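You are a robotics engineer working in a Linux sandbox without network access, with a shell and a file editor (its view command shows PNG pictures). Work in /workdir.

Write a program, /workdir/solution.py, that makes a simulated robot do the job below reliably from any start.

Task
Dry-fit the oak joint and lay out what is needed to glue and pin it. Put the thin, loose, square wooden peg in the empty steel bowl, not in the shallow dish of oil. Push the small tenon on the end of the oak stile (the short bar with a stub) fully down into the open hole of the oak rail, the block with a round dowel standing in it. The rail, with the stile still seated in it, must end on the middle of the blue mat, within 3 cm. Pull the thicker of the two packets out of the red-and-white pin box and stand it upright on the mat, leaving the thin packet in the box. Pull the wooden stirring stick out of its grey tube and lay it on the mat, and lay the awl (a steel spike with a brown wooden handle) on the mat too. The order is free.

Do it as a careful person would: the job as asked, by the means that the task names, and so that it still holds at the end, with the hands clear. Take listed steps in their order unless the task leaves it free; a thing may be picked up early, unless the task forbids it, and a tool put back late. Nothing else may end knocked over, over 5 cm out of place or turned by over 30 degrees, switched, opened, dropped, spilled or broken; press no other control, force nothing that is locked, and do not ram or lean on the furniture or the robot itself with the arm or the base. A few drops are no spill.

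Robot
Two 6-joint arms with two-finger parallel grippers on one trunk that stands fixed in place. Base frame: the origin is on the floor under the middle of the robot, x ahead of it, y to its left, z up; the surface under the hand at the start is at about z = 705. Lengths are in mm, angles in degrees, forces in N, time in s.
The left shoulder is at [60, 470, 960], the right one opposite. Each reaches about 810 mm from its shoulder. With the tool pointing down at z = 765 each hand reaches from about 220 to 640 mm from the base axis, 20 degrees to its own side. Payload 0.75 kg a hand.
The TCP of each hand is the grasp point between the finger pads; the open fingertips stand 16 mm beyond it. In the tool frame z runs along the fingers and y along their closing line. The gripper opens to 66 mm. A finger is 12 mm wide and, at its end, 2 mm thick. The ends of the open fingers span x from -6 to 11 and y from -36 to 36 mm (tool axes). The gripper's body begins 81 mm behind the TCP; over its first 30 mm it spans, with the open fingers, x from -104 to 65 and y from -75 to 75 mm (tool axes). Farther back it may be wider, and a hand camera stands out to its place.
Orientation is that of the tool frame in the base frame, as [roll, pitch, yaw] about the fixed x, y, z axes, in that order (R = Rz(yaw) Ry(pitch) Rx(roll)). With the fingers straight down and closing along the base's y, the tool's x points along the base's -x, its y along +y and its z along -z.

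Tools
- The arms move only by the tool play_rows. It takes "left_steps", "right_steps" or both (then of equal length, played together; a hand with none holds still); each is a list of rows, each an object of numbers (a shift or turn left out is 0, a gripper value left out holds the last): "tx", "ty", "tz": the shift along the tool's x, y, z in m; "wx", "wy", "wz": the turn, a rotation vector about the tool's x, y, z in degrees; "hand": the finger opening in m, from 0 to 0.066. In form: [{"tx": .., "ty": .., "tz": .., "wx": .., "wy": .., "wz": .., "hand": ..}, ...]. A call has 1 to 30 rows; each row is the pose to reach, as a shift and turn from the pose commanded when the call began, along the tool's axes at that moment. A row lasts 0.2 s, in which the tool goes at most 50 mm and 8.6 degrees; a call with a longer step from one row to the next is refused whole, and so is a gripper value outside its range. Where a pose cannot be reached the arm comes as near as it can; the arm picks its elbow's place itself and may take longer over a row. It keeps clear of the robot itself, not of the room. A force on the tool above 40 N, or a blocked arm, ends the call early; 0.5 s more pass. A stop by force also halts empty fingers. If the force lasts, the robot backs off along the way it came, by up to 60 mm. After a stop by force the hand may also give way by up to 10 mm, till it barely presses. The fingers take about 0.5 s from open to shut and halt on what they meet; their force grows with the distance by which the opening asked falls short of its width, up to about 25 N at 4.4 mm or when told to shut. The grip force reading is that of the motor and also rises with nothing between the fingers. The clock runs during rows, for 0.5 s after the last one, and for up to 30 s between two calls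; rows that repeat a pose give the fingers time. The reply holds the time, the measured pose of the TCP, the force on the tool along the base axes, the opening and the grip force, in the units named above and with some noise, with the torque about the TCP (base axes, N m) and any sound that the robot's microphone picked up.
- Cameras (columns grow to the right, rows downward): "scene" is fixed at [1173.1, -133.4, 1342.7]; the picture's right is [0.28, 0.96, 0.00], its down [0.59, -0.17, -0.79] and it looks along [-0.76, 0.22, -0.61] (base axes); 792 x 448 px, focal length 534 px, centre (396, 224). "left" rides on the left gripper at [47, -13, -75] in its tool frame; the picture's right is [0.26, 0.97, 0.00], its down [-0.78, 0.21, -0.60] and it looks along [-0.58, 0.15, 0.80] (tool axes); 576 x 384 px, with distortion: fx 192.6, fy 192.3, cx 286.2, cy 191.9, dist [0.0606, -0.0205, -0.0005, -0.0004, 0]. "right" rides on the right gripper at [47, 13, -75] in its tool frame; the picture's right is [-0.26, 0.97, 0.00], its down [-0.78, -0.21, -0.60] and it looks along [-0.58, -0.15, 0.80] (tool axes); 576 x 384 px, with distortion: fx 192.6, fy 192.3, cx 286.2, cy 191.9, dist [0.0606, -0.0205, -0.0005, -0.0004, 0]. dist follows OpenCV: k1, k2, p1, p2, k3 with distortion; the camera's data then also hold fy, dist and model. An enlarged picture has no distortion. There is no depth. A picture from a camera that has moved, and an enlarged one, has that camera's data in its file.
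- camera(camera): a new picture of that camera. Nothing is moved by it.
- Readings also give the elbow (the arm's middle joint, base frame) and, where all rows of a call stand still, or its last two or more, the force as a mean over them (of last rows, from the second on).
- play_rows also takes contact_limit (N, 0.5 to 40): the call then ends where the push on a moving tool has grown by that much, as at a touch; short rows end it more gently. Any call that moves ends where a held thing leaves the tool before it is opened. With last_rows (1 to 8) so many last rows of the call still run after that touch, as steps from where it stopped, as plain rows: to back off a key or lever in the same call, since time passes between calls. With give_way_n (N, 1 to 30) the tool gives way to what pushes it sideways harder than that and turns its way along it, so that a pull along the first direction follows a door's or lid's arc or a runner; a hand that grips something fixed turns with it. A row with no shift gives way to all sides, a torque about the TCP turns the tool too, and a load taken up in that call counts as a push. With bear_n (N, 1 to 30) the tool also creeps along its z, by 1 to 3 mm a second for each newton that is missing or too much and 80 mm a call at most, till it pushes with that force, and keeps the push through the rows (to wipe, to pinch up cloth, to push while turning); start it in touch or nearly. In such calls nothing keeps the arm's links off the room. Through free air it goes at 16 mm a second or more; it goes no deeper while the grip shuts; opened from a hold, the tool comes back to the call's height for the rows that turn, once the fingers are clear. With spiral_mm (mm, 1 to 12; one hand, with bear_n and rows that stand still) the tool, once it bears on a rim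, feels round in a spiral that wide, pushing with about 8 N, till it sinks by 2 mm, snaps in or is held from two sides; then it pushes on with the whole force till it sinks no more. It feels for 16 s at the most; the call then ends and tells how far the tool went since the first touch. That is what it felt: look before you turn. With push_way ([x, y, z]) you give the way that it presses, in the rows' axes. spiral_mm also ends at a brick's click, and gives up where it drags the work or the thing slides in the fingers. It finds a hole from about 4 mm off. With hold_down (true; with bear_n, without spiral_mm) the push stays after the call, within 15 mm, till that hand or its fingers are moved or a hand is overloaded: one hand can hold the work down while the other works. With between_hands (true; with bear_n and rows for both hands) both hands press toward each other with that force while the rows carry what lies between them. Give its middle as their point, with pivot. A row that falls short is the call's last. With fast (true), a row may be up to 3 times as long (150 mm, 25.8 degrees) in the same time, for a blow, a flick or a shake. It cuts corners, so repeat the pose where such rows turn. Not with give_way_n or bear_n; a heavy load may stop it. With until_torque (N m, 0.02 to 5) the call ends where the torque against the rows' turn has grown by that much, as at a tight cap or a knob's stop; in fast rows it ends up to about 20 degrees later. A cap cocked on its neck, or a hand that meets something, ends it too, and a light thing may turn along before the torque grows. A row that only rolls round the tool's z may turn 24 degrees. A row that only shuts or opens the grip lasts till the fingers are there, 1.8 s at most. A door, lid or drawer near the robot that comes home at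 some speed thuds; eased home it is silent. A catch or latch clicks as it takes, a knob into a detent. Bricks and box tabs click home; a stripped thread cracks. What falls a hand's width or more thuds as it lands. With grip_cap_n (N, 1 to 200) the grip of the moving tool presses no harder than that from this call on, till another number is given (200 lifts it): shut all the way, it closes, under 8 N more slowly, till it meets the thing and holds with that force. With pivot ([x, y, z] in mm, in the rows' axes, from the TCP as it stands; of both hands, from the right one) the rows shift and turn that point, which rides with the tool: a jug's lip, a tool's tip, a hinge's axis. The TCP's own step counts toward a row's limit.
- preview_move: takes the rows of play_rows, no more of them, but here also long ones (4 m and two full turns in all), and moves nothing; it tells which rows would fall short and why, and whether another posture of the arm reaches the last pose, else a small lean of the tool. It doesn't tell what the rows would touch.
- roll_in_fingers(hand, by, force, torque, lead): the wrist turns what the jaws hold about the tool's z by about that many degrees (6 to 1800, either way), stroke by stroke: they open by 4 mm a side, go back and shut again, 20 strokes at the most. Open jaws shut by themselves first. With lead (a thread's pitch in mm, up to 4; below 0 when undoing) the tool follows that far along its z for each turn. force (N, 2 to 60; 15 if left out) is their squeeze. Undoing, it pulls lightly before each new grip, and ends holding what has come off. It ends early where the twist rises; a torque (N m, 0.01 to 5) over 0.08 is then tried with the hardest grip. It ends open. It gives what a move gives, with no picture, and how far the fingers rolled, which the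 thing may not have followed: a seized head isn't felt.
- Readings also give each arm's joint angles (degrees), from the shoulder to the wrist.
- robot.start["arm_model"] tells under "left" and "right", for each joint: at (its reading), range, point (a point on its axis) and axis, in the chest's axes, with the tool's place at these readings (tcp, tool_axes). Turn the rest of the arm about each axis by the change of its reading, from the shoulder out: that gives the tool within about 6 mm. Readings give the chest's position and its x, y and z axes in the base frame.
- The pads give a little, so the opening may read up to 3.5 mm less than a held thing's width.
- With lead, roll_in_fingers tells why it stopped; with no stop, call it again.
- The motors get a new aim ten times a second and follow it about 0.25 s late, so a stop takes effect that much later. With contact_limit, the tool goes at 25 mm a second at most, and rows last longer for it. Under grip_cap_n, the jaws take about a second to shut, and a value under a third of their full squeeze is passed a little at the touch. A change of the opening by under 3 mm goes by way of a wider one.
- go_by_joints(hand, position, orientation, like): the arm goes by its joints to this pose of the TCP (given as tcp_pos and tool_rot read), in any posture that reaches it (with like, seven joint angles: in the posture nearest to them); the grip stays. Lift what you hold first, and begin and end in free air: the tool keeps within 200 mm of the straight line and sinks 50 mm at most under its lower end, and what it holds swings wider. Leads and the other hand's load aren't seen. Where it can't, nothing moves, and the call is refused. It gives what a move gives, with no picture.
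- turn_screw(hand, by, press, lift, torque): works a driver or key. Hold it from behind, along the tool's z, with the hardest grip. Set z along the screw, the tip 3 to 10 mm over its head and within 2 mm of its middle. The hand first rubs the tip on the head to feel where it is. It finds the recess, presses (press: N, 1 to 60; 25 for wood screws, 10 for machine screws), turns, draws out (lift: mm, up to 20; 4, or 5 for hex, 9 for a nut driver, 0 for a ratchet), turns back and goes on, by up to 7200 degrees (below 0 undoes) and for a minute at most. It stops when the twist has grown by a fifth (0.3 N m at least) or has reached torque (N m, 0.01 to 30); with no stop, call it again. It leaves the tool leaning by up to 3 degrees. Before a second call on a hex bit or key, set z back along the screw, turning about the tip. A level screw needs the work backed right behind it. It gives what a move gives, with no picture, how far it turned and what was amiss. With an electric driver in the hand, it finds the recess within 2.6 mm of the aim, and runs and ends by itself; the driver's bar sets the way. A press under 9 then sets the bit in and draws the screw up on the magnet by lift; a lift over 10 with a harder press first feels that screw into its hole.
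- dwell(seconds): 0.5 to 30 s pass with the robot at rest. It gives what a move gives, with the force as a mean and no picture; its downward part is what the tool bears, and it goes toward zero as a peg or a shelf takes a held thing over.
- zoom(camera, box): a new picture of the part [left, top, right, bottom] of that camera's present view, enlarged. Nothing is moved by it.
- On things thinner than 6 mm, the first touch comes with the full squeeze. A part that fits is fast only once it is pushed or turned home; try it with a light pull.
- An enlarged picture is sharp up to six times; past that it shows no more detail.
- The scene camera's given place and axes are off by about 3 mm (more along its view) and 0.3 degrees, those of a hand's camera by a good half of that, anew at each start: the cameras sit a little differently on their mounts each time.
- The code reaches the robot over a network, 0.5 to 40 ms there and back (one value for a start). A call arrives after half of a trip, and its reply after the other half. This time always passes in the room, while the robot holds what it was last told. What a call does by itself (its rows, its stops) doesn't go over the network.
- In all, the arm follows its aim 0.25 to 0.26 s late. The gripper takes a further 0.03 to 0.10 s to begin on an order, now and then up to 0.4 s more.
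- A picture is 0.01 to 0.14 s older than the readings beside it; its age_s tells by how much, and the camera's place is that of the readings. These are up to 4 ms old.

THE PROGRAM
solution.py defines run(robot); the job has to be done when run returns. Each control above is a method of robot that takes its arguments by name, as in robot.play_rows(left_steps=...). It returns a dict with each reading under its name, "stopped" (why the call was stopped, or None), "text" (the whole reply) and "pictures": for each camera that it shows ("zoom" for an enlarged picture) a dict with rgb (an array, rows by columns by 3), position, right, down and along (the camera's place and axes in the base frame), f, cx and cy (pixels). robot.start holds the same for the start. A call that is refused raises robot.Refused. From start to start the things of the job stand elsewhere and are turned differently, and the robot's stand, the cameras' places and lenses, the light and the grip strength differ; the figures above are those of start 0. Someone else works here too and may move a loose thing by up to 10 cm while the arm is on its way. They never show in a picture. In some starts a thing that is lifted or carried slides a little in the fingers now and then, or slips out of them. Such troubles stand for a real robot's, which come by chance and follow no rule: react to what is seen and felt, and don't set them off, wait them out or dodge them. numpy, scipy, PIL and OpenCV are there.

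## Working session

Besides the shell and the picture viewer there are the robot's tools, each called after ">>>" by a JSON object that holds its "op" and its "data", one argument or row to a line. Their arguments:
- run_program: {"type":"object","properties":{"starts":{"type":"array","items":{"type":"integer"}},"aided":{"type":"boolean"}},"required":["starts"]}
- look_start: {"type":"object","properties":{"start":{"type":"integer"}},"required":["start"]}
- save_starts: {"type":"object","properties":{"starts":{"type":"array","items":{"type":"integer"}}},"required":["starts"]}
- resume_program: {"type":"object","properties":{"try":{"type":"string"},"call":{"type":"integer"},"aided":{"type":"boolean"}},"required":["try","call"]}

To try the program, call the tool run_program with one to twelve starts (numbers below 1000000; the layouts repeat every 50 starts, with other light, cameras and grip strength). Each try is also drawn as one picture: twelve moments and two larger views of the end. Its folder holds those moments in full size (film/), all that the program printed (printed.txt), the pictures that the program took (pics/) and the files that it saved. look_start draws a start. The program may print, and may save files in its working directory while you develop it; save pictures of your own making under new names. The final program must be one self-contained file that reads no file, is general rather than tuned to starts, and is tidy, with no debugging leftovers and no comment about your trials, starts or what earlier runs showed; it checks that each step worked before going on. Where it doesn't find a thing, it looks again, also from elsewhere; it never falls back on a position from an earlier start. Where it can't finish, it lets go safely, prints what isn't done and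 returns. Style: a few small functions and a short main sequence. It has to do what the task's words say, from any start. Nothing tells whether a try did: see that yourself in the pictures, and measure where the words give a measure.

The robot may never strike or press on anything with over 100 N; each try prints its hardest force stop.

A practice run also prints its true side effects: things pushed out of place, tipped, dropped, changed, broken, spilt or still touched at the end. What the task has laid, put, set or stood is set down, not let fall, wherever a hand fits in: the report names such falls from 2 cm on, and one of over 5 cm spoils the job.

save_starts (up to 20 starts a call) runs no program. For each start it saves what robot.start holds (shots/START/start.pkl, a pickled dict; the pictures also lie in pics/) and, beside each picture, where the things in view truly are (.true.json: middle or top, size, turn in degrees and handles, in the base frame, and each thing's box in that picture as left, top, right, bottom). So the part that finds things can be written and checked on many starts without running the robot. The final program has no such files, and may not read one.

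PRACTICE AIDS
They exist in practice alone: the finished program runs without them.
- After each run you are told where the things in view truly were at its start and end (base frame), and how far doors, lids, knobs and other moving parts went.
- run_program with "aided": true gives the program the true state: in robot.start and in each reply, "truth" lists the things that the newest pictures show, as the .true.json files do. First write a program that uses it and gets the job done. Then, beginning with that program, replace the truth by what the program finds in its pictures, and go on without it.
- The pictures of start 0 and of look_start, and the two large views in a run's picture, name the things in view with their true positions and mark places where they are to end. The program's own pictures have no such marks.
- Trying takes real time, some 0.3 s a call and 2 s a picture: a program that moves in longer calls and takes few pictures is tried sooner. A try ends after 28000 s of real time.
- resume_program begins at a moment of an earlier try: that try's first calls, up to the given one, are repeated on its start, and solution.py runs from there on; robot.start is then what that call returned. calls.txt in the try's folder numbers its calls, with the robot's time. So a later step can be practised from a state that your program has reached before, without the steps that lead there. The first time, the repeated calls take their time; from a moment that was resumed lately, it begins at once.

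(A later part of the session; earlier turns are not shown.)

```bash
cd /workdir; cat src/s2*.py src/s3*.py
```

```text
# ---------------------------------------------------------------- pictures

# Colours as ranges of (lightness, red against blue, magenta against green), in logarithms
# and relative to the bench top, which takes out the light and the camera's colour cast.
PALE_WOOD_TINT = 0.23, -0.06
BENCH = [(-0.35, -0.07, -0.04), (0.25, 0.09, 0.04)]
BLUE = [(-1.2, -0.85, -0.05), (-0.1, -0.35, 0.15)]
OAK = [(-1.3, 0.2, -0.17), (0.2, 0.65, -0.02)]
PALE = [(-0.3, -0.06, -0.16), (0.4, 0.21, -0.04)]
SHADED_PALE = [(-0.9, -0.04, -0.16), (-0.3, 0.45, -0.04)]
STEEL = [(-1.2, -0.42, 0.01), (0.6, -0.15, 0.13)]
GREY = [(-1.2, -0.26, -0.03), (-0.12, 0.03, 0.07)]
BROWN = [(-1.5, -0.06, 0.0), (-0.25, 0.24, 0.1)]
WHITE = [(-0.5, -0.35, 0.01), (0.6, -0.1, 0.13)]
RED = [(-1.4, -0.1, 0.14), (0.3, 1.6, 1.3)]
COLOURS = {"mat": [BLUE], "rail": [OAK], "stile": [OAK], "bowl": [STEEL, GREY], "box": [GREY, WHITE, RED],
           "packet": [GREY, WHITE, RED], "thin packet": [GREY, WHITE, RED], "tube": [GREY],
           "stick": [PALE, SHADED_PALE], "awl": [BROWN], "peg": [PALE, SHADED_PALE], "bench": [BENCH]}


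class View:
    """One picture without distortion, and the pose of its camera."""

    def __init__(self, camera, picture, benches):
        self.camera, self.masks, rgb = camera, {}, picture["rgb"]
        self.focal = np.array([picture["f"], picture.get("fy", picture["f"])])
        self.middle = np.array([picture["cx"], picture["cy"]]) - 0.5
        self.size = np.array(rgb.shape[1::-1])
        self.valid = np.ones(rgb.shape[:2], np.uint8)
        if "dist" in picture:
            lens = np.vstack([np.c_[np.diag(self.focal), self.middle], [0, 0, 1]]), np.array(picture["dist"], float)
            rgb, self.valid = cv2.undistort(rgb, *lens), cv2.undistort(self.valid, *lens)
        self.valid = cv2.erode(self.valid, np.ones((9, 9)), borderValue=0) > 0
        self.given = shift(*picture["position"])
        axes = np.c_[picture["right"], picture["down"], picture["along"]]
        self.given[:3, :3] = Rotation.from_matrix(axes).as_matrix()
        self.pose, self.bodies = self.given, []
        smooth = cv2.GaussianBlur(rgb.astype(np.float32), (0, 0), 0.8)
        self.lab = cv2.cvtColor(smooth / 255, cv2.COLOR_RGB2Lab) * np.float32([1, 1.5, 1.5])
        self.tone = np.log(smooth + 8) @ np.float32([[1 / 3, 1, 1], [1 / 3, 0, -2], [1 / 3, -1, 1]])
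        self.burnt = smooth.max(-1) > 250
        if camera not in benches:
            benches[camera] = self.bench_tone()
        self.tone -= benches[camera]

    def bench_tone(self):
        """The colour of the bench top; an overexposed picture doesn't tell its tint."""
        pixels, inside = self.pixels(grid(span(280, 720, 12), span(-400, 450, 12), TABLE)[:, :3, 3])
        inside &= self.tone[pixels][:, 0] > np.median(self.tone[pixels][inside, 0])
        tone = np.median(self.tone[pixels][inside], axis=0)
        return np.r_[tone[0], PALE_WOOD_TINT] if self.burnt[pixels][inside].mean() > 0.6 else tone

    def project(self, points):
        """The picture coordinates and the depth of points of the room."""
        local = (points - self.pose[:3, 3]) @ self.pose[:3, :3]
        depth = np.maximum(local[..., 2], 1)
        return local[..., :2] / depth[..., None] * self.focal + self.middle, depth

    def index(self, spots):
        spots = np.clip(spots + 0.5, 0, self.size - 1).astype(int)
        return spots[..., 1], spots[..., 0]

    def sample(self, spots):
        return cv2.remap(self.lab, np.float32(spots), None, cv2.INTER_LINEAR, borderMode=cv2.BORDER_REPLICATE)

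    def pixels(self, points, cover=None):
        """Where the points fall, and whether they are in the picture and not behind the cover."""
        spots, depth = self.project(points)
        rows, columns = self.index(spots)
        seen = self.valid[rows, columns]
        if cover is not None:
            seen &= depth < cover[rows // 3, columns // 3] + 3
        return (rows, columns), seen

    def detail(self, points):
        """The pixels to a millimetre at the points, none outside the picture."""
        return self.pixels(points)[1] * self.focal[0] / self.project(points)[1]

    def first_hit(self, bodies, rays):
        """How far along the rays from the camera the first of the (shape, pose) bodies lies."""
        return np.min([shape.hit(apply(inv(pose), self.pose[None, :3, 3])[0], rays @ pose[:3, :3])
                       for shape, pose in bodies], axis=0)

    def cover(self, bodies):
        """A coarse depth picture of the bodies and the robot."""
        spots = np.stack(np.meshgrid(*(np.arange(1, n + 2, 3) for n in self.size)), -1)
        rays = np.c_[(spots.reshape(-1, 2) - self.middle) / self.focal, np.ones(spots[..., 0].size)]
        depths = self.first_hit(bodies + self.bodies, rays @ self.pose[:3, :3].T)
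        return cv2.erode(np.minimum(depths, 1e4).reshape(spots.shape[:2]), np.ones((3, 3)))

    def colour(self, name):
        """For each pixel, how well it suits the thing's colours, from 0 to 1; a burnt-out one may be any light colour."""
        if name not in self.masks:
            off = [(np.maximum(low - self.tone, self.tone - high) / [0.15, 0.05, 0.025]).max(-1)
                   for low, high in np.float32(COLOURS[name])]
            light = any(high[0] > 0 for _, high in COLOURS[name])
            self.masks[name] = np.clip(1 - np.min(off, axis=0), 0.6 * light * self.burnt, 1)
        return self.masks[name]

    def across(self, points, along):
        """The picture coordinates of edge points, the unit vectors across the edge, and the depth."""
        spots, depth = self.project(points)
        tangent = self.project(points + along)[0] - spots
        return spots, tangent[:, ::-1] * [1, -1] / (norm(tangent, axis=1, keepdims=True) + 1e-9), depth

    def colour_evidence(self, name, poses, cover, count=40):
        """Per pose: the share of the skin that shows the right colour, and the share in sight."""
        pixels, seen = self.pixels(apply(poses, SHAPES[name].skin[:count]), cover)
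        return np.array([(self.colour(name)[pixels] * seen).mean(1), seen.mean(1)])

    def edge_evidence(self, name, poses, cover, slack):
        """Per pose: the share of the outline with an edge within slack, and the share in sight."""
        shape, eyes = SHAPES[name], apply(inv(poses), self.pose[None, :3, 3])[:, 0]
        every = 1 if slack < 3 else 3
        which, point = np.nonzero(shape.outline(eyes)[:, ::every])
        point, axes = point * every, poses[which, :3, :3]
        points = np.einsum("nij,nj->ni", axes, shape.edge[point]) + poses[which, :3, 3]
        spots, across, depth = self.across(points, np.einsum("nij,nj->ni", axes, shape.along[point]))
        reach = across * np.maximum(slack * self.focal[0] / depth, 1.3)[:, None]
        step_across, step_along = (norm(self.lab[self.index(spots + r)] - self.lab[self.index(spots - r)], axis=1)
                                   for r in (reach, reach[:, ::-1] * [1, -1]))
        seen = self.pixels(points, cover)[1]
        strength = np.tanh(np.maximum(step_across - step_along, 0) / 8) * seen
        sums = [np.bincount(which, w, len(poses)) for w in (strength, seen, None)]
        return np.array(sums[:2]) / np.maximum(sums[2], 1)

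    def edge_offsets(self, name, pose, bodies, reach):
        """For the visible outline: pixels to the nearest edge, their slope by the pose, and a weight."""
        shape, eye = SHAPES[name], self.pose[:3, 3]
        keep = shape.outline(apply(inv(pose), eye[None]))[0]
        points, along = apply(pose, shape.edge[keep]), shape.along[keep] @ pose[:3, :3].T
        keep = self.pixels(points)[1] & (self.first_hit(bodies + self.bodies, points - eye) > 0.995)
        if keep.sum() < 5:
            return np.zeros(0), np.zeros((0, 6)), np.zeros(0)
        points = points[keep]
        spots, across, depth = self.across(points, along[keep])
        steps = span(-reach - 1.5, reach + 1.5, 0.5)
        lines = spots[:, None] + across[:, None] * steps[:, None]
        colours = sum(self.sample(lines + k * across[:, None, ::-1] * [1, -1]) for k in (-1.5, 0, 1.5)) / 3
        change = norm(colours[:, 4:] - colours[:, :-4], axis=2)
        before, here, after, steps = change[:, :-2], change[:, 1:-1], change[:, 2:], steps[3:-3]
        merit = (here >= after) * (here > before) * np.tanh(here / 12) * np.exp(-(steps / reach) ** 2)
        best = np.arange(len(points)), merit.argmax(1)
        offsets = steps[best[1]] + (before - after)[best] / np.minimum(before + after - 2 * here, -1e-6)[best] / 4
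        slope = np.stack([((self.project(points + 0.01 * axis)[0] - spots) * across).sum(1) * 100
                          for axis in pose[:3, :3].T], 1)
        slope = np.c_[slope, np.radians(np.cross(apply(inv(pose), points), slope))]
        return offsets, slope, np.tanh(here[best] / 8) ** 2 * (merit[best] > 0)


def support(name, poses, views, covers, slack):
    """How well the views bear out each pose of a thing, from 0 to 1, and how much they show."""
    colour = sum(v.colour_evidence(name, poses, c) for v, c in zip(views, covers))
    edges = sum(v.edge_evidence(name, poses, c, slack) for v, c in zip(views, covers))
    return np.sqrt(colour[0] / (colour[1] + 0.03)) * edges[0] / (edges[1] + 0.1), edges[1]


def climb(merit, start, spread, rounds=((1, 4), (0.6, 2.5), (0.3, 1.5), (0.12, 1)), count=150, freedoms=6):
    """Random search round a pose, ever closer, for the best merit(poses, slack)."""
    rng = np.random.default_rng(0)
    for scale, slack in rounds:
        poses = np.concatenate([start[None], spread(start, rng.normal(size=(count, freedoms)) * scale)])
        merits = merit(poses, slack)
        start = poses[merits.argmax()]
    return merits.max(), start


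def mount_error(view, mount):
    """How far a hand camera sits from its given place, told by the outline of the open fingers."""
    corners = apply(inv(mount), np.vstack([FINGER_EDGE, FINGER_EDGE * [1, -1, 1]])).reshape(2, -1, 3)
    sides = np.diff(corners, axis=1)
    points = (corners[:, :-1] + np.linspace(0.15, 0.85, 10)[:, None, None, None] * sides).reshape(-1, 3)
    view.pose = np.eye(4)
    across = view.across(points, np.tile(sides.reshape(-1, 3), (10, 1)) / 20)[1]

    def merit(offsets, slack):
        spots = view.project(points - offsets[:, None])[0]
        one, two = (view.sample(spots + side * slack * across)[..., 0] for side in (-1, 1))
        return np.tanh(abs(one - two) / 30).mean(1)

    return climb(merit, np.zeros(3), lambda offset, noise: offset + 2 * noise, count=500, freedoms=3)[1]


def scatter(error, axes=np.eye(4)):
    """A spread for climb that shifts and turns a pose about its middle, where its error allows."""
    def spread(pose, noise):
        centre = axes.copy()
        centre[:3, 3] = pose[:3, 3]
        return centre @ twist(noise * error * (np.array(error) > 0.5)) @ inv(centre) @ pose
    return spread


def best_pose(name, poses, views, covers, spread):
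    """The pose near one of the given ones that the views support best, with its support."""
    def merit(candidates, slack):
        score, shown = support(name, candidates, views, covers, slack)
        detail = np.max([view.detail(candidates[:, :3, 3]) for view in views], axis=0)
        return score * np.minimum(shown / 0.4, 1) * np.clip(detail / 0.6, 0.5, 1)

    def tint(candidates):
        right, seen = sum(view.colour_evidence(name, candidates, cover, 16) for view, cover in zip(views, covers))
        return np.minimum(right / (seen + 0.02), 0.75) * (seen > 0.15)

    def best_first(candidates, rate, count):
        rates = np.concatenate([rate(part) for part in np.array_split(candidates, len(candidates) // 3000 + 1)])
        return candidates[np.argsort(-rates, kind="stable")[:count]]

    poses = best_first(np.random.default_rng(0).permutation(poses), tint, 12000)
    poses, results = best_first(poses, lambda part: merit(part, 4), 2000), []
    while len(poses) and len(results) < 6:
        results.append(climb(merit, poses[0], spread))
        poses = poses[norm(between(poses[0], poses) * [1, 1, 1, 0.5, 0.5, 0.5], axis=1) > 12]
    return max(results, key=lambda result: result[0])


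# ---------------------------------------------------------------- what is known

# Standard deviations of the errors that the filter estimates.
SCENE_ERROR = [2.5, 2.5, 4, 0.25, 0.25, 0.25]
JOINT_ERROR = [0.9, 0.8, 1.2, 2.5, 2.0, 2.8]
SAG_ERROR = [0.4, 0.4, 0.4]
STAND_ERROR = [2.5, 2.5, 1.5]
MOUNT_ERROR = [0.2, 0.2, 0.5, 0.12, 0.12, 0.12]
PLAY_ERROR = np.array([0.9, 0.9, 0.9, 0.25, 0.25, 0.25])
ARM_ERROR = np.r_[JOINT_ERROR, SAG_ERROR, STAND_ERROR, MOUNT_ERROR, PLAY_ERROR]
JOINT, SAG, STAND, MOUNT, PLAY = slice(0, 6), slice(6, 9), slice(9, 12), slice(12, 18), slice(18, 24)
FRESH_DOUBT = np.r_[[0.4] * 9, [4] * 3, [0] * 6, 1.5 * PLAY_ERROR]
ON_SURFACE = [3, 3, 0.3, 0.2, 0.2, 3]
LEANING = [2.5, 2.5, 1.5, 2.5, 2.5, 6]
AGAINST_RIM = [0.6, 0.6, 0.3, 1.5, 1.5, 1.5]
IN_MORTISE = [0.6, 0.6, 1.5, 1, 1, 4]
IN_FINGERS = [3, 0.5, 3, 1, 4, 1]
TUMBLED = [4, 4, 4, 6, 6, 6]
MOST_SLANT = {"rail": (45, 30), "packet": (45, 30), "stile": (90, 90), "stick": (90, 90), "awl": (90, 0)}
SURE, FOUND, STILL_THERE, GONE, WELL_SHOWN = 0.62, 0.5, 0.36, 0.24, 0.3
BENCH_POINTS = grid(span(200, 700, 8), span(-420, 300, 8), TABLE)[:, :3, 3]
MOST_ZOOM = {"scene": 6, "left": 2, "right": 2}
CAMERA_SEATS = {"left": (47.15, -12.47, -75.4), "right": (47.15, 12.47, -75.4)}


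class World:
    """The poses of the things and the errors of the arms and cameras, with their covariance."""

    def __init__(self, robot):
        self.robot, self.benches, self.things, self.mounts, self.offsets = robot, {}, {}, {}, {}
        self.tool, self.joints, self.gap, self.latest = {}, {}, {}, []
        self.stowed, self.landmarks = {"packet", "thin packet", "stick"}, set()
        errors = {"scene": SCENE_ERROR, **dict.fromkeys(SIDES, ARM_ERROR), **dict.fromkeys(SHAPES, ON_SURFACE)}
        ends = np.cumsum([len(e) for e in errors.values()])
        self.slots = {name: np.arange(end - len(e), end) for (name, e), end in zip(errors.items(), ends)}
        self.state, self.covariance = np.zeros(ends[-1]), np.diag(np.concatenate(list(errors.values())) ** 2)
        self.bare, self.bench_edge = np.zeros(len(BENCH_POINTS), bool), np.inf
        self.read(robot.start)
        self.first = {camera: View(camera, picture, self.benches) for camera, picture in robot.start["pictures"].items()}
        for side in SIDES:
            self.mounts[side] = inv(self.tool[side]) @ self.first[side].given
            self.mounts[side][:3, 3] = CAMERA_SEATS[side]
            self.offsets[side] = self.tool[side] @ self.mounts[side] @ inv(self.first[side].given)
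            self.state[self.slots[side][MOUNT][:3]] = mount_error(self.first[side], self.mounts[side])

    def read(self, reply):
        """Take over the arms' readings from a reply."""
        for side in SIDES:
            tool = shift(*reply[side + "_tcp_pos"])
            tool[:3, :3] = Rotation.from_euler("xyz", reply[side + "_tool_rot"], degrees=True).as_matrix()
< truncated lines 266-380 >
...eplies = [self.robot.zoom(camera=camera, box=box) if box else self.robot.camera(camera=camera)
                   for camera, box in boxes]
        views = [View(camera, *reply["pictures"].values(), self.benches) for (camera, _), reply in zip(shots, replies)]
        for view in views:
            if view.camera in SIDES:
                self.note_tool(view.camera, self.offsets[view.camera] @ view.given @ inv(self.mounts[view.camera]))
        self.latest = views
        for view in sorted(views, key=lambda view: view.camera in SIDES):
            self.learn(view)
        return views

    def zoom_box(self, camera, points):
        """The part of a camera's view round the points; None if they aren't in it."""
        view = self.first[camera]
        view.pose = self.camera_pose(view, self.state)
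        spots = view.project(points)[0]
        low, high = np.clip(spots.min(0), 0, view.size), np.clip(spots.max(0), 0, view.size)
        half = view.size / 2 * np.clip(((high - low) / view.size).max(), 1 / MOST_ZOOM[camera], 1)
        middle = np.clip((low + high) / 2, half, view.size - half)
        return [int(v) for v in np.r_[middle - half, middle + half]] if (high > low).all() else None

    def aim(self, view):
        view.pose = self.camera_pose(view, self.state)
        if view in self.latest:
            view.bodies = self.arm_bodies("left") + self.arm_bodies("right") + [(BEAM, BEAM_POSE)]

    def learn(self, view):
        """Correct the filter by the things that a new picture shows in their places."""
        prior = self.state.copy()
        fit = self.appraise(view)
        if view.camera in SIDES and fit < SURE:
            fit = self.align(view, 0 * FRESH_DOUBT, fit)
            if fit < FOUND:
                self.align(view, FRESH_DOUBT, max(fit + 0.15, FOUND))
        self.refine([view], [name for name in self.things if view.support[name][0] > STILL_THERE], prior)
        for name, (score, shown) in view.support.items():
            if view.camera == "scene" and shown > WELL_SHOWN:
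                (self.landmarks.add if score > FOUND else self.landmarks.discard)(name)
        self.chart_bench(view)

    def chart_bench(self, view):
        """Note where the bench is bare. Its near edge is left to the scene camera, which can't see its wooden front."""
        pixels, seen = view.pixels(BENCH_POINTS, view.cover(self.bodies()))
        bare = seen & (view.colour("bench")[pixels] > 0.55)
        self.bare |= bare
        if view.camera == "scene":
            rows, counts = np.unique(BENCH_POINTS[bare, 0], return_counts=True)
            self.bench_edge = rows[counts > 15].min(initial=self.bench_edge)

    def check(self, name, views):
        """How well the views bear out a thing's pose, and how much of it they show."""
        pose, breadth = self.pose(name), np.median(np.ptp(SHAPES[name].corners, axis=0))
        views = [view for view in views if breadth * view.focal[0] > 9 * norm((pose - view.pose)[:3, 3])]
        if not views:
            return 0, 0
        score, shown = support(name, pose[None], views, [view.cover(self.bodies(name)) for view in views], 2.5)
        return score[0] * (shown[0] + 0.1) / max(shown[0], 0.1), shown[0]

    def appraise(self, view):
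        """Check each thing against a view; tell how well the landmarks in it fit, on the whole."""
        self.aim(view)
        view.support = {name: self.check(name, [view]) for name in self.things}
        view.landmarks = [name for name, (_, shown) in view.support.items()
                          if name in self.landmarks and shown > 0.2 and not self.holder(name)]
        weights = [view.support[name][1] * SHAPES[name].radius for name in view.landmarks]
        return np.average([SURE] + [view.support[name][0] for name in view.landmarks], weights=[5] + weights)

    def align(self, view, doubt, enough):
        """Search for the hand camera's pose, with that much more doubt in the arm; keep it if it fits well enough."""
        slot, before = self.slots[view.camera], self.state
        root = np.linalg.cholesky(self.covariance[np.ix_(slot, slot)] + np.diag(doubt ** 2))
        cover = view.cover(self.bodies(*(name for name in self.things if not self.holder(name))))

        def spread(state, noise):
            states = np.tile(state, (len(noise), 1))
            states[:, slot] += noise @ root.T
            return states

        def merit(states, slack):
            moves = view.pose @ inv(self.camera_pose(view, states))
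            return sum(np.prod(support(name, moves @ self.pose(name), [view], [cover], slack), 0) * SHAPES[name].radius
                       for name in view.landmarks)

        self.state = climb(merit, before, spread, ((1.2, 12), (0.6, 7), (0.35, 4), (0.2, 3), (0.1, 2)), 400, len(slot))[1]
        fit = self.appraise(view)
        if fit > enough:
            self.covariance[slot, slot] += doubt ** 2
            return fit
        self.state = before
        return self.appraise(view)

    def refine(self, views, names, prior):
        """Fit the outlines of the things to the views: an iterated, outlier-proof filter step."""
        views = [view for view in views if view.camera == "scene" or view in self.latest]
        if not names or not views:
            self.state = prior
            return
        unit = np.eye(len(self.state))
        for name in names:
            carrier, _, error = self.things[name]
            self.covariance[self.slots[name], self.slots[name]] += np.square(error) * (0.05 if carrier in SIDES else 0.005)
        for reach in (9, 6, 4, 3, 2, 2):
            parts, probes = [], self.state + np.vstack([0 * self.state, 0.01 * unit])
            for view in views:
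                self.aim(view)
                camera, bodies = inv(self.camera_pose(view, probes)), self.bodies()
                for name in names:
                    offsets, slope, weight = view.edge_offsets(name, self.pose(name), bodies, reach)
                    seen = camera @ self.pose(name, probes)
                    parts.append((offsets, slope @ between(seen[0], seen[1:]).T * 100, weight))
            offsets, slope, weight = (np.concatenate(p) for p in zip(*parts))
            step = 0 * self.state
            for scale in reach / np.arange(1, 5):
                weighted = slope.T * weight / (1 + ((offsets - slope @ step) / scale) ** 2) / 5
                system = unit + self.covariance @ weighted @ slope
                step = np.linalg.solve(system, self.covariance @ weighted @ offsets + prior - self.state)
            self.state = self.state + step
        covariance = np.linalg.solve(system, self.covariance)
        self.covariance = (covariance + covariance.T) / 2
        for view in views:
            self.aim(view)

    # -------- finding things

    def lying(self, name, views):
        """The poses in which a thing may lie on a free part of the bench, where its colour shows."""
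        rest = resting(name)[:2 if name == "stile" else 1]
        spots = grid(span(190, 820, 6), span(-450, 480, 6), TABLE)
        spots[:, 2, 3] = self.height(spots[:, :3, 3])
        middles = spots[:, :3, 3] + [0, 0, rest[0, 2, 3]]
        reach = {"mat": 60, "box": 30}.get(name, 0)
        probes = grid((-reach, reach), (-reach, reach))[:, None, :3, 3]
        fits, seen = sum(np.array([view.colour(name)[pixels] * seen, seen]).sum(1)
                         for view in views for pixels, seen in [view.pixels(middles + probes)])
        fits /= seen + 0.01
        for shape, pose in [] if reach else self.bodies("mat", name):
            fits *= (abs(apply(inv(pose), middles) - shape.centre) > np.ptp(shape.corners, axis=0) / 2).any(1)
        full_turn = {"bowl": 0, "tube": 0, "rail": 350, "stile": 350, "awl": 350}.get(name, 175)
        yaws = turn("z", span(0, full_turn, 5 if name in ("mat", "stick") else 10))
        return chain(spots[np.argsort(-fits)[:np.clip((fits > 0.25).sum(), 1, 4000)]], yaws, shift(-BALANCE.get(name, 0)), rest)

    def nested(self, name):
        """The poses in which a thing may sit on or in another one, their error, and that other thing."""
        def within(length, width, height, yaws):
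            return chain(grid(span(-length, length, 3), span(-width, width, 3), height), turn("z", yaws))

        nests = []
        if name == "peg":
            nests = [(within(72, 27, 25, span(0, 170, 10)), ON_SURFACE, "rail"),
                     (within(15, 15, -11, span(0, 170, 10)), LEANING, "bowl")]
        elif name in ("packet", "thin packet"):
            length, width, height = SHAPES[name].corners.max(0)
            nests = [(within(62 - length, 39.5 - width, height - 33.5, span(-10, 10, 5)), ON_SURFACE, "box")]
        elif name == "stile":
            nests = [(chain(shift(z=span(0, 21, 3)), SEATS), IN_MORTISE, "rail")]
        elif name == "stick":
            leans = span(3, 15, 1)
            leaning = shift(16, 0, 55) @ turn("y", leans) @ shift(z=100 - 106 / np.cos(np.radians(leans)))
            nests = [(chain(turn("z", span(0, 357, 3)), leaning, turn("y", 90)), AGAINST_RIM, "tube")]
        return [(self.pose(carrier) @ poses, error, carrier) for poses, error, carrier in nests if carrier in self.things]

    def tumbled(self, name, views, covers):
        """The poses, at any slant, in which a thing may have fallen on or into another one."""
        spots = grid(span(200, 720, 8), span(-420, 420, 8), TABLE + span(12, 124, 8))
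        right, seen = sum(np.array([view.colour(name)[pixels] * seen, seen]) for view, cover in zip(views, covers)
                          for pixels, seen in [view.pixels(spots[:, :3, 3], cover)])
        pitch, roll = MOST_SLANT[name]
        slants = chain(turn("z", span(0, 345, 15)), turn("y", span(-pitch, pitch, 15)), turn("x", span(-roll, roll, 30)))
        return chain(spots[np.argsort(-right / (seen + 1))[:150]], slants, shift(-BALANCE[name]))

    def find(self, name, views, enough=FOUND, any_slant=False):
        """Search the views for a thing; tell whether it was found."""
        covers = [view.cover(self.bodies("mat", name)) for view in views]
        finds, enough = [], enough + 0.07 * (name == "awl")  # the shadow beside a block looks much like its handle
        for poses, error, carrier in self.nested(name):
            score, pose = best_pose(name, poses, views, covers, scatter(error))
            finds.append((score + 0.15 * (name in self.stowed), pose, error, carrier))
        if max([find[0] for find in finds], default=0) < SURE:
            taken = [np.where(cover < 1e4, 0, cover) for cover in covers]
            score, pose = best_pose(name, self.lying(name, views), views, taken, scatter(ON_SURFACE))
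            finds.append((score - 0.05 * bool(finds), pose, ON_SURFACE, None))
        if any_slant and name in MOST_SLANT:
            score, pose = best_pose(name, self.tumbled(name, views, covers), views, covers, scatter(TUMBLED))
            finds.append((score - 0.05, pose, TUMBLED, None))
        score, *whereabouts = max(finds, key=lambda find: find[0])
        if score > enough:
            self.put(name, *whereabouts)
            self.landmarks.add(name)
            self.refine(views, [name], self.state)
        return score > enough

    def nearby(self, name):
        """The poses round its believed one that a thing could have on what it stands on."""
        pose, carrier = self.pose(name), self.carrier(name)
        nests = [poses for poses, _, base in self.nested(name) if base == carrier]
        if nests:
            return nests[0]
        middle, offsets = shift(*pose[:3, 3]), span(-42, 42, 6)
        return chain(middle, grid(offsets, offsets), turn("z", span(0, 350, 10)), inv(middle) @ pose)

    def track(self, name, views):
        """Search closely for a thing that has slid in the fingers, or isn't quite where it was believed to be."""
        covers = [view.cover(self.bodies(name)) for view in views]
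        pose, (carrier, _, error), corners = self.pose(name), self.things[name], SHAPES[name].corners
        before, in_sight = support(name, pose[None], views, covers, 1.5)

        def slid(poses):
            return norm(apply(poses - pose, corners), axis=-1).max(-1)

        def merit(poses, slack):
            score, shown = support(name, poses, views, covers, slack)
            return score * np.minimum(1.1 * shown / (in_sight + 1e-9), 1) - 0.004 * np.minimum(slid(poses), 20)

        axes = self.pose(carrier) if carrier else np.eye(4)
        spread, straight = scatter(error, axes), scatter(np.r_[error[:3], 0, 0, 0], axes)
        starts = [climb(merit, pose, spread, ((4, 7), (2, 5)), 300)[1], climb(merit, pose, straight, ((4, 4), (1, 2.5)), 400)[1]]
        moves = [climb(merit, start, spread, ((1, 3.5), (0.5, 2), (0.2, 1.5)), 300)[1] for start in starts]
        if not self.holder(name):
            moves.append(best_pose(name, self.nearby(name), views, covers, spread)[1])
        scores = merit(np.array(moves), 1.5)
        moved = moves[scores.argmax()]
        if slid(moved) > 2.5 and scores.max() > max(before[0] + 0.06, STILL_THERE):
            self.put(name, moved, error, carrier)
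            self.refine(views, [name], self.state)

    def check_ends(self, views):
        """The rail's outline is much the same end for end: turn it round if the other end has the dark hole."""
        if "rail" not in self.things or self.holder("rail") or self.carrier("stile") == "rail":
            return
        turned, lighter = self.pose("rail") @ turn("z", [0, 180]), []
        spots = apply(turned @ MORTISE, grid((-3, 0, 3), (-3, 0, 3))[:, :3, 3])
        for view in (view for view in views if self.check("rail", [view])[0] > STILL_THERE):
            pixels, seen = view.pixels(spots, view.cover(self.bodies("rail")))
            if seen.all():
                lighter.append(view.tone[pixels][..., 0].mean(1) @ [1, -1])
        if lighter and np.mean(lighter) > 0.15:
            riders = [(name, self.pose(name)) for name in self.riders("rail")]
            self.put("rail", turned[1])
            for name, pose in riders:
                self.put(name, pose, carrier="rail")

    def review(self, views, names=()):
        """Check the named things closely and the others in passing; search anew for those in doubt."""
        self.check_ends(views)
        for name in (name for name in SHAPES if name in self.things):
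            score, shown = self.check(name, [view for view in views if name in names or view.camera == "scene"])
            if shown > WELL_SHOWN and score < SURE if name in names else shown > 0.5 and score < STILL_THERE:
                self.track(name, views)
                score = self.check(name, views)[0]
                if score < STILL_THERE and not self.holder(name) and not self.find(name, views):
                    if score < GONE or name in names:
                        self.forget(name)
```

```bash
cd /workdir; cat src/s4*.py src/s5*.py
```

```text
# ---------------------------------------------------------------- moving an arm

ROW_KEYS = ("tx", "ty", "tz", "wx", "wy", "wz")
WIDE_OPEN, APPROACH = 66, 55
CRUISING_HEIGHT = TABLE + 150


def opening(width):
    return int(min(width + 16, WIDE_OPEN))


def leads(joints):
    """The joints stick, the more the farther the arm reaches: by how much an aim has to lead each, down and up."""
    upper, fore = np.sin(np.radians(np.cumsum(joints[1:3]) + [ELBOW_OFFSET, 0]))
    return np.array([[-0.17, -0.8 - 2.1 * upper - 0.65 * fore, -0.85, -0.12, -0.33, -0.12],
                     [0.17, 0.9 - 0.7 * upper - 0.8 * fore, 0.2, 0.12, 0.18, 0.12]])


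class Arm:
    """Moves one arm along joint paths, making up for the friction in its joints."""

    def __init__(self, world, side):
        self.world, self.side, self.aim, self.width = world, side, None, 0
        self.home = tool_pose((150, 250, 1040), -70) if side == "left" else tool_pose((150, -250, 1040), 70)

    @property
    def joints(self):
        return self.world.joints[self.side]

    @property
    def pose(self):
        return self.world.pose(self.side)

    def reset_aim(self):
        """Command the present pose outright, so that the next rows start from a known aim."""
        tool = self.world.tool[self.side]
        angles = Rotation.from_matrix(tool[:3, :3]).as_euler("xyz", degrees=True)
        self.aim = self.joints
        self.world.read(self.world.robot.go_by_joints(
            hand=self.side, position=tool[:3, 3].tolist(), orientation=angles.tolist()))

    def play(self, aims, gap=None, **options):
        """Command the joint angles, a row for each."""
        for first in range(0, len(aims), 20):
            batch = np.clip(aims[first:first + 20], -JOINT_STOP, JOINT_STOP)
            steps = between(forward(self.side, self.aim), forward(self.side, batch)) / [1000, 1000, 1000, 1, 1, 1]
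            rows = [dict(zip(ROW_KEYS, step), **({} if gap is None else {"hand": gap / 1000})) for step in steps.tolist()]
            reply = self.world.robot.play_rows(**{self.side + "_steps": rows}, **options)
            self.world.read(reply)
            self.aim = batch[-1]
            if reply["stopped"] or "out of reach" in reply["text"]:
                self.reset_aim()
            if reply["stopped"]:
                raise Setback(f"the {self.side} arm was stopped: {reply['stopped']}")

    def subdivide(self, path, pace):
        """Fill in a joint path, so that the tool goes at most pace mm and 6 degrees in a step."""
        dense = []
        for a, b in zip(path, path[1:]):
            poses = forward(self.side, np.linspace(a, b, 9))
            steps = between(poses[:-1], poses[1:]) * 8
            count = max(norm(steps[:, :3], axis=1).max() / pace, norm(steps[:, 3:], axis=1).max() / 6, abs(b - a).max() / 8)
            dense += list(np.linspace(a, b, int(count) + 2)[1:])
        return dense

    def follow(self, path, pace, gap=None):
        """Move the joints through the path, with each aim leading its joint by the friction."""
        here, lead, aims = self.joints, self.aim - self.joints, [self.aim]
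        for joints in self.subdivide([here, *path], pace):
            (low, high), fading = leads(joints), np.exp(-abs(joints - here) / 10)
            low, high = low + np.minimum(lead - low, 0) * fading, high + np.maximum(lead - high, 0) * fading
            here, lead = joints, np.clip(lead + [3, 8, 3, 3, 3, 3] * (joints - here), low, high)
            aims.append(joints + lead)
        self.play(self.subdivide(aims, 45), gap)

    def slide(self, pose, pace=10, gap=None):
        """Move the hand in a straight line."""
        step = between(self.pose, pose)
        shares = np.linspace(0, 1, int(norm(step) / pace) + 2)[1:, None]
        self.follow(self.world.readings_for(self.side, self.pose @ twist(shares * step)), 2 * pace, gap)

    def settle(self, pose, tolerance=1.2, rounds=4, gap=None):
        """Correct the aim until the readings put the hand at the pose."""
        for _ in range(rounds):
            if norm(between(self.pose, pose)) > tolerance:
                self.follow([self.world.readings_for(self.side, pose)], 10, gap)

    def slopes(self, point):
        """How far a point that rides with the hand moves for a degree of waist, shoulder and elbow."""
        moved = self.world.hand_at(self.side, self.joints + 0.01 * np.eye(6)[:3]) @ inv(self.pose)
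        return (apply(moved, point[None])[:, 0] - point).T * 100

    def nudge(self, degrees, rows=1):
        """Change the aims of waist, shoulder and elbow alone, so that the wrist stays stuck where it is."""
        self.play(np.linspace(self.aim, self.aim + np.r_[degrees, 0, 0, 0], rows + 1)[1:])

    def fingers(self, gap):
        self.play([self.aim] * 3, gap)
        return self.world.gap[self.side]

    def let_go(self, width):
        """Open the fingers and draw back."""
        self.fingers(opening(width))
        self.slide(self.pose @ shift(z=-APPROACH))
        self.fingers(WIDE_OPEN)

    def back_off(self):
        """Get clear of the things after a setback: upward with a load, else along the fingers."""
        self.has_lost()
        if self.pose[2, 3] < CRUISING_HEIGHT:
            self.slide(shift(z=40) @ self.pose if self.world.held(self.side) else self.pose @ shift(z=-40))

    def has_lost(self):
        """Tell whether the held thing has left the fingers, and forget its place if so."""
        name = self.world.held(self.side)
        if name and self.world.gap[self.side] < self.width - min(self.width / 2, 7):
            self.world.forget(name)
            return True
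        return False

    def travel(self, pose, gap=None):
        """Take the hand to the pose, over the top of what stands on the bench."""
        goal, room = self.world.readings_for(self.side, pose), Room(self.world, self.side)
        if leeway(goal) < -5:
            raise Setback(f"the {self.side} arm doesn't reach its goal")
        best = max(self.routes(goal, room), key=lambda route: room.along(self.subdivide(route, 25)))
        if room.along(self.subdivide(best, 25)) < -3:
            raise Setback(f"the {self.side} arm has no free way")
        self.follow(best[1:], 30, gap)

    def routes(self, goal, room):
        """Joint paths from here to the goal, the more direct ones first."""
        start, end = forward(self.side, self.joints), forward(self.side, goal)
        if norm(between(start, end) * [1, 1, 1, 2, 2, 2]) < 100:
            yield [self.joints, goal]
        for height, inward in product(CRUISING_HEIGHT + span(0, 140, 70), (0, 0.5, -0.5)):
            tops = []
            for pose in (start, end):
                rise, toward = max(height - room.lowest(pose), 0), (shoulder(self.side) - pose[:3, 3])[:2]
                tops.append(backward(self.side, shift(*toward / norm(toward) * inward * rise, rise) @ pose))
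            if leeway(np.array(tops)).min() > min(0, leeway(self.joints), leeway(goal)) - 1:
                yield [self.joints, *tops, goal]
        yield [self.joints, goal]

    def park(self):
        if norm(between(self.pose, self.home)) > 60:
            self.travel(self.home)
            self.reset_aim()


class Room:
    """What one hand, and the thing in it, has to keep clear of."""

    def __init__(self, world, side):
        self.world, self.side = world, side
        carried = [name for name in world.things if world.holder(name) == side]
        self.load = [(hand_shape(round(world.gap[side])), np.eye(4))]
        self.load += [(SHAPES[name], inv(world.pose(side)) @ world.pose(name)) for name in carried]
        others = world.bodies("mat", *carried) + world.arm_bodies(SIDES[side == "left"]) + [(BEAM, BEAM_POSE)]
        self.points = np.vstack([apply(pose, shape.points[::2]) for shape, pose in others])

    def lowest(self, hand):
        return min(apply(hand @ pose, shape.corners)[:, 2].min() for shape, pose in self.load)

    def clearance(self, joints):
        hand = self.world.hand_at(self.side, joints)
        bodies = [(shape, hand @ pose) for shape, pose in self.load] + [(LINK, links(self.side, joints)[1])]
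        return min(self.lowest(hand) - TABLE, *(shape.distance(apply(inv(pose), self.points)) for shape, pose in bodies))

    def along(self, path):
        """The least clearance on a path, up to an ample 25 mm; less is needed near its ends."""
        ends = np.minimum(np.arange(len(path)) + 1, np.arange(len(path))[::-1])
        rooms = np.array([self.clearance(joints) for joints in path])
        return np.minimum(rooms + np.maximum(20 - 5 * ends, 0) * (rooms > 0), 25).min()


# ---------------------------------------------------------------- choosing grips and places

NEVER, DEAD_END = 1e6, 200.0
STRAINED_ELBOW = 51  # stretched farther with the heavy packet, the arm's friction reads like a collision
# For each thing: (points to grip, turns that put the closing line along y and the hand over z,
# width there, how far the fingertips go past the point, extra cost).
HOLDS = {
    "peg": [([(x, 0, 0) for x in (0, -10, 10)], turn("x", span(0, 270, 90)), 10, (2,), 0)],
    "rail": [([(x, 0, 6) for x in (0, -10, 10)], [np.eye(4)], 60, (16, 10), 0),
             ([(40, 0, 45)], [turn("z", 90)], 10, (12,), 30)],
    "stile": [([(x, 0, 0) for x in (-12, -25, -38)], turn("x", [0, 180]), 40, (11, 7), 0),
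              ([(x, 0, 0) for x in (-12, -25, -38)], turn("x", [90, 270]), 30, (15, 7), 0)],
    "packet": [([(x, 0, 36) for x in span(-36, 36, 6)], [np.eye(4)], 44, (5,), 0),
               ([(x, 0, 25) for x in span(-24, 24, 12)], [np.eye(4)], 44, (12,), 0)],
    "stick": [([(x, 0, 0) for x in (0, -30, 30, -55, 55, -75, 75)], turn("x", [0, 180]), 16, (9, 5, 2), 0)],
    "awl": [([(x, 0, 0) for x in (-35, -45)], turn("x", span(-30, 30, 7.5)), 37, (13, 9, 6), 0),
            ([(7, 0, 0)], turn("x", span(-48, 48, 8)), 15, (9, 6, 4), 6),
            ([(x, 0, 0) for x in (22, 45)], turn("x", span(-45, 45, 7.5)), 5, (7, 4), 12)],
}
HEAVY = ("rail", "packet")


@lru_cache(maxsize=None)
def grips(name):
    """The ways to grip a thing, as arrays: the tool's pose in its axes, its width, and a cost."""
    found, lever = [], 0.15 if name in HEAVY else 0.03
    for points, turns, width, depths, extra in HOLDS[name]:
        for point, axes, yaw, lean, depth in product(points, turns, (0, 180), span(-60, 60, 7.5), depths):
            past = (depth - 7 * abs(np.sin(np.radians(lean)))) / np.cos(np.radians(lean))
            pose = shift(*point) @ axes @ tool_pose((0, 0, 0), yaw, lean) @ shift(-4, 0, past - 17)
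            room = hand_shape(WIDE_OPEN + 4).distance(apply(inv(pose), SHAPES[name].points[::3]))
            if room > 3:
                found.append((pose, width, extra + lever * abs(point[0] - BALANCE[name]) + 7 * (1 - depth / depths[0])))
    return [np.array(column) for column in zip(*found)]


def squeeze_cost(room, ample, grace=0):
    """Nothing for ample room, more as it gets tight, and NEVER for a touch deeper than the grace."""
    return np.where(room + grace < 0.5, NEVER, 5 * np.maximum(1 - room / ample, 0) ** 2 + 4 * np.maximum(-room, 0))


def posture_cost(world, side, poses, width, grace=0):
    """How awkward the tool poses are for an arm; NEVER if out of reach or too near the bench or the robot."""
    joints = world.readings_for(side, poses)
    room = leeway(joints)
    cost = np.where(room + grace < 2, NEVER, 20 / (np.maximum(room, 0) + 2) + 6 * np.maximum(-room, 0))
    cost += 6 * (1 + poses[..., 2, 2]) + (joints[..., 3] / 90) ** 2 + (joints[..., 5] / 120) ** 2
    shape, chosen = hand_shape(opening(width)), cost < NEVER
    points = np.vstack([shape.corners, shape.edge[::3]])
    x, z = (poses[chosen][:, axis] @ np.c_[points, np.ones(len(points))].T for axis in (0, 2))
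    cost[chosen] += squeeze_cost(np.maximum(x - 170, abs(z - 813) - 20).min(1) - 12, 20, 2 * grace)
    cost[chosen] += squeeze_cost(z[:, points[:, 2] < 0].min(1) - TABLE - 10, 15, 2 * grace)
    cost[chosen] += squeeze_cost(z.min(1) - world.height(poses[chosen][:, :3, 3]), 1, grace)
    return cost


def crowding(clouds, pose, width, grace=0):
    """How tight it is for the hand among the point clouds, on its way in and as the fingers close."""
    poses, shape = inv(pose @ shift(z=np.array([0, -20, -APPROACH]))), hand_shape(opening(width), opening(width) - width)
    near = [cloud for cloud in clouds if norm(cloud[::20] - pose[:3, 3], axis=1).min() < 260]
    return sum(squeeze_cost(shape.distance(apply(poses, cloud).reshape(-1, 3)), 10, grace) for cloud in near)


def clouds(world, *without):
    """Points on each of the other things that stand on the bench."""
    return [apply(pose, shape.points[::2]) for shape, pose in world.bodies("mat", *without, *filter(world.holder, SHAPES))]


def cheapest(costs, extra, count=1, limit=2000):
    """The (total, index) pairs with the least sum of a known cost and a slowly computed extra one."""
    best = []
    for index in np.argsort(costs)[:limit]:
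        if costs[index] >= (best[-1][0] if len(best) == count else NEVER):
            break
        best = sorted(best + [(costs[index] + extra(index), index)])[:count]
    return [pair for pair in best if pair[0] < NEVER]


def shuffled(costs, whim):
    """The costs with some chance in them once whim is above zero, so that a second try differs from the first."""
    return costs + np.random.default_rng(whim).random(len(costs)) * 3 * min(whim, 3)


def spaced(world, name, poses, ample):
    """The poses that leave room between a thing and the others, and what they cost."""
    others = cKDTree(np.vstack(clouds(world, name, *world.riders(name)))[:, :2])
    outline = np.vstack([SHAPES[name].corners[::4], SHAPES[name].skin[:40]])
    room = others.query(apply(poses, outline)[..., :2], distance_upper_bound=60)[0].min(1)
    if room.max() <= 8:
        raise Setback(f"there is no room for the {name}")
    return poses[room > 8], squeeze_cost(room[room > 8], ample) + squeeze_cost(room[room > 8] - 7.5, 12)


def mat_margin(world, name, poses):
    """How far inside the mat's edges a thing would lie."""
    corners = apply(inv(world.pose("mat")) @ poses, SHAPES[name].corners)
    return ([160, 100] - abs(corners[..., :2])).min((-1, -2))


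def seating_cost(world, rails):
    """For each pose of the rail, how hard it would be to bring the stile there, directly or by a stopover."""
    holds, widths, costs = grips("stile")
    some = (holds[:, 0, 2] > 0.4) & (widths == 40) & (costs < 0.5)
    best = np.full(len(rails), 100.0)
    for side in SIDES if "stile" in world.things and world.carrier("stile") != "rail" else ():
        picks = posture_cost(world, side, world.pose("stile") @ holds[some], 40)
        picks = np.minimum(picks, np.where(holds[some, 0, 2] < 0.65, 20, NEVER))
        seats = posture_cost(world, side, chain(rails, SEATS, holds[some]), 40, -3).reshape(len(rails), -1, len(picks))
        best = np.minimum(best, (seats + picks).min((1, 2)))
    return best


def goals(world, name):
    """The poses in which a thing may end, and what they cost."""
    yaws = turn("z", span(0, 345, 15))
    if name == "stile":
        return world.pose("rail") @ SEATS, np.zeros(len(SEATS))
    if name == "peg":
        poses = chain(shift(*world.pose("bowl")[:2, 3], TABLE + 9), yaws, resting(name))
        return poses, np.zeros(len(poses))
    top = shift(*world.pose("mat")[:2, 3], TABLE + 4) @ turn("z", heading(world.pose("mat")))
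    if name == "rail":
        poses, costs = spaced(world, name, chain(top, grid((-8, 0, 8), (-8, 0, 8)), yaws, resting(name)), 35)
        return poses, costs + 0.3 * norm((poses - top)[:, :2, 3], axis=1) + seating_cost(world, poses)
    # The stick is as long as the mat is deep; it goes along the edge, to leave room for the awl.
    overhang, inward_cost, skew_cost, drops = (10, 0.07, 12, span(0, 8, 4)) if name == "stick" else (0, 0.025, 0, np.zeros(1))
    poses = chain(top, grid(span(-135, 135, 9), span(-80, 80, 10)), yaws)
    poses, costs = spaced(world, name, poses[mat_margin(world, name, poses) + overhang > 4], 35)
    costs += 2 * squeeze_cost(mat_margin(world, name, poses) + overhang + 4, 20)
    costs += inward_cost * (160 - norm((poses - top)[:, :2, 3], axis=1)) + skew_cost * abs(poses[:, :3, 0] @ top[:3, 0])
    rests = chain(shift(z=drops), resting(name))
    return chain(poses, rests), (costs[:, None] + np.repeat(drops / 4, len(resting(name)))).ravel()


def sample(count, most):
    return np.random.default_rng(0).permutation(count)[:most]


def free_places(world, name):
    """Places on the bench, seen to be bare, where a thing would have room; and what they cost."""
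    places = chain(grid(span(290, 530, 30), span(-300, 150, 30), TABLE), turn("z", span(0, 330, 30)))
    places, costs = spaced(world, name, places, 60)
    footprint = apply(places, block(*np.ptp(SHAPES[name].corners, axis=0) + 50))[..., :2]
    costs += squeeze_cost(footprint[..., 0].min(1) - world.bench_edge + 12, 25)
    bare = (cKDTree(BENCH_POINTS[world.bare, :2]).query(footprint)[0].max(1) < 14) & (costs < NEVER)
    return places[bare], costs[bare]


def onward_cost(world, name, poses):
    """What it would cost to take a thing from each of the poses to its goal."""
    (ends, end_costs), (holds, widths, hold_costs) = goals(world, name), grips(name)
    some, tried, onward = sample(len(ends), 300), sample(len(holds), 400), np.full(len(poses), DEAD_END)
    hands, others = ends[some] @ holds[tried, None], clouds(world, name)
    for side in SIDES:
        first = posture_cost(world, side, poses[sample(len(poses), 200)] @ holds[tried, None], widths.max())
        last = posture_cost(world, side, hands, widths.max()) + end_costs[some] + hold_costs[tried, None]
        for k in np.argsort(first.min(1) + last.min(1))[:80]:
            for cost, _ in cheapest(last[k], lambda end: crowding(others, hands[k, end], widths[tried[k]], 1), limit=6):
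                onward = np.minimum(onward, cost + posture_cost(world, side, poses @ holds[tried[k]], widths.max()))
    return onward


def spare_places(world, name):
    """The poses in which a thing may be laid on the bench, and what they cost with the way on from there."""
    (places, costs), rests = free_places(world, name), resting(name)
    costs, kinds = np.outer(costs, np.ones(len(rests))), rests if name == "stile" else rests[:1]
    with suppress(Setback):
        costs += onward_cost(world, name, chain(places, kinds)).reshape(-1, len(kinds))
    return chain(places, rests), costs.ravel()


def stopovers(world, name):
    """The spare places from which a thing can be taken on to its goal."""
    poses, costs = spare_places(world, name)
    return poses[costs < DEAD_END], costs[costs < DEAD_END]


def placing(world, side, name, holds, widths, hold_costs, ends, end_costs, grace=0):
    """The cheapest pair of a grip and an end pose, as (cost, index of the grip, end pose); or None."""
    some = sample(len(ends), 150000 // len(holds))
    hands = ends[some, None] @ holds
    costs = posture_cost(world, side, hands, max(widths), grace) + end_costs[some, None] + hold_costs
    if name == "packet":
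        costs += squeeze_cost(world.readings_for(side, hands)[..., 2] - STRAINED_ELBOW, 10, grace)
    others, hands = clouds(world, name, *world.riders(name)), hands.reshape(-1, 4, 4)
    for cost, index in cheapest(costs.ravel(), lambda k: crowding(others, hands[k], widths[k % len(holds)], grace)):
        return cost, index % len(holds), ends[some[index // len(holds)]]


def picking(world, side, name, grace=0, whim=0):
    """The best grips that an arm can take on a thing where it is, as (cost, index) pairs."""
    holds, widths, costs = grips(name)
    hands, others = world.pose(name) @ holds, clouds(world, name)
    for width in np.unique(widths):
        no_way_in = posture_cost(world, side, hands @ shift(z=-APPROACH), width, 2.5 * grace) >= NEVER
        costs = costs + np.where(widths == width, posture_cost(world, side, hands, width, grace) + NEVER * no_way_in, 0)
    return cheapest(shuffled(costs, whim), lambda k: crowding(others, hands[k], widths[k], grace), 100, 500)


def choices(graces, stops):
    """The pairs of a grace and a kind of place, to try in turn; each stop made moves the stopovers down the list."""
    return sorted(product(graces, (goals, stopovers)), key=lambda pair: pair[0] + 3 * stops * (pair[1] is stopovers))


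def choose_grip(world, name, whim=0, stops=0):
    """The arm, the grip, the thing's width there and the grace needed, to take it to its goal or a stopover."""
    holds, widths, _ = grips(name)
    for grace, targets in choices((0, 2, 4), stops) + [(2, spare_places)] * (stops == 0):
        ends, plans = targets(world, name), []
        for side in SIDES:
            picks = picking(world, side, name, grace, whim)
            if picks:
                costs, chosen = (np.array(column) for column in zip(*picks))
                plan = placing(world, side, name, holds[chosen], widths[chosen], costs, *ends, grace)
                plans += [(plan[0], side, chosen[plan[1]])] if plan else []
        if plans:
            _, side, index = min(plans)
            return side, holds[index], widths[index], grace
    raise Setback(f"no arm can take the {name}")


def choose_place(world, side, name, width, whim=0, stops=0):
    """Where to set down the held thing, whether that is its goal, and the grace needed."""
    hold = inv(world.pose(name)) @ world.pose(side)
    for grace, targets in choices((1, 3), stops) + [(3, spare_places)]:
        ends, costs = targets(world, name)
        plan = placing(world, side, name, hold[None], [width], 0, ends, shuffled(costs, whim), grace)
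        if plan:
            return plan[2], targets is goals, grace
    raise Setback(f"there is no place to set down the {name}")


def choose_spare_place(world, side, name, width):
    """A pose of the hand that lays the held thing on the bench, if need be swivelling it in the fingers."""
    swivels = span(-60, 60, 10)
    holds = inv(world.pose(name)) @ world.pose(side) @ shift(4, 0, 10) @ turn("y", swivels) @ shift(-4, 0, -10)
    plan = placing(world, side, name, holds, [width] * len(holds), abs(swivels), *spare_places(world, name), 3)
    if not plan:
        raise Setback(f"there is no place to put the {name} aside")
    return plan[2] @ holds[plan[1]]


def come_to_rest(world, name, pose):
    """Where a thing will lie that is let go at the pose."""
    if name in ("stick", "awl"):
        return shift(*pose[:2, 3], world.height(pose[None, :3, 3])[0]) @ turn("z", heading(pose)) @ resting(name)[0]
    return pose
```

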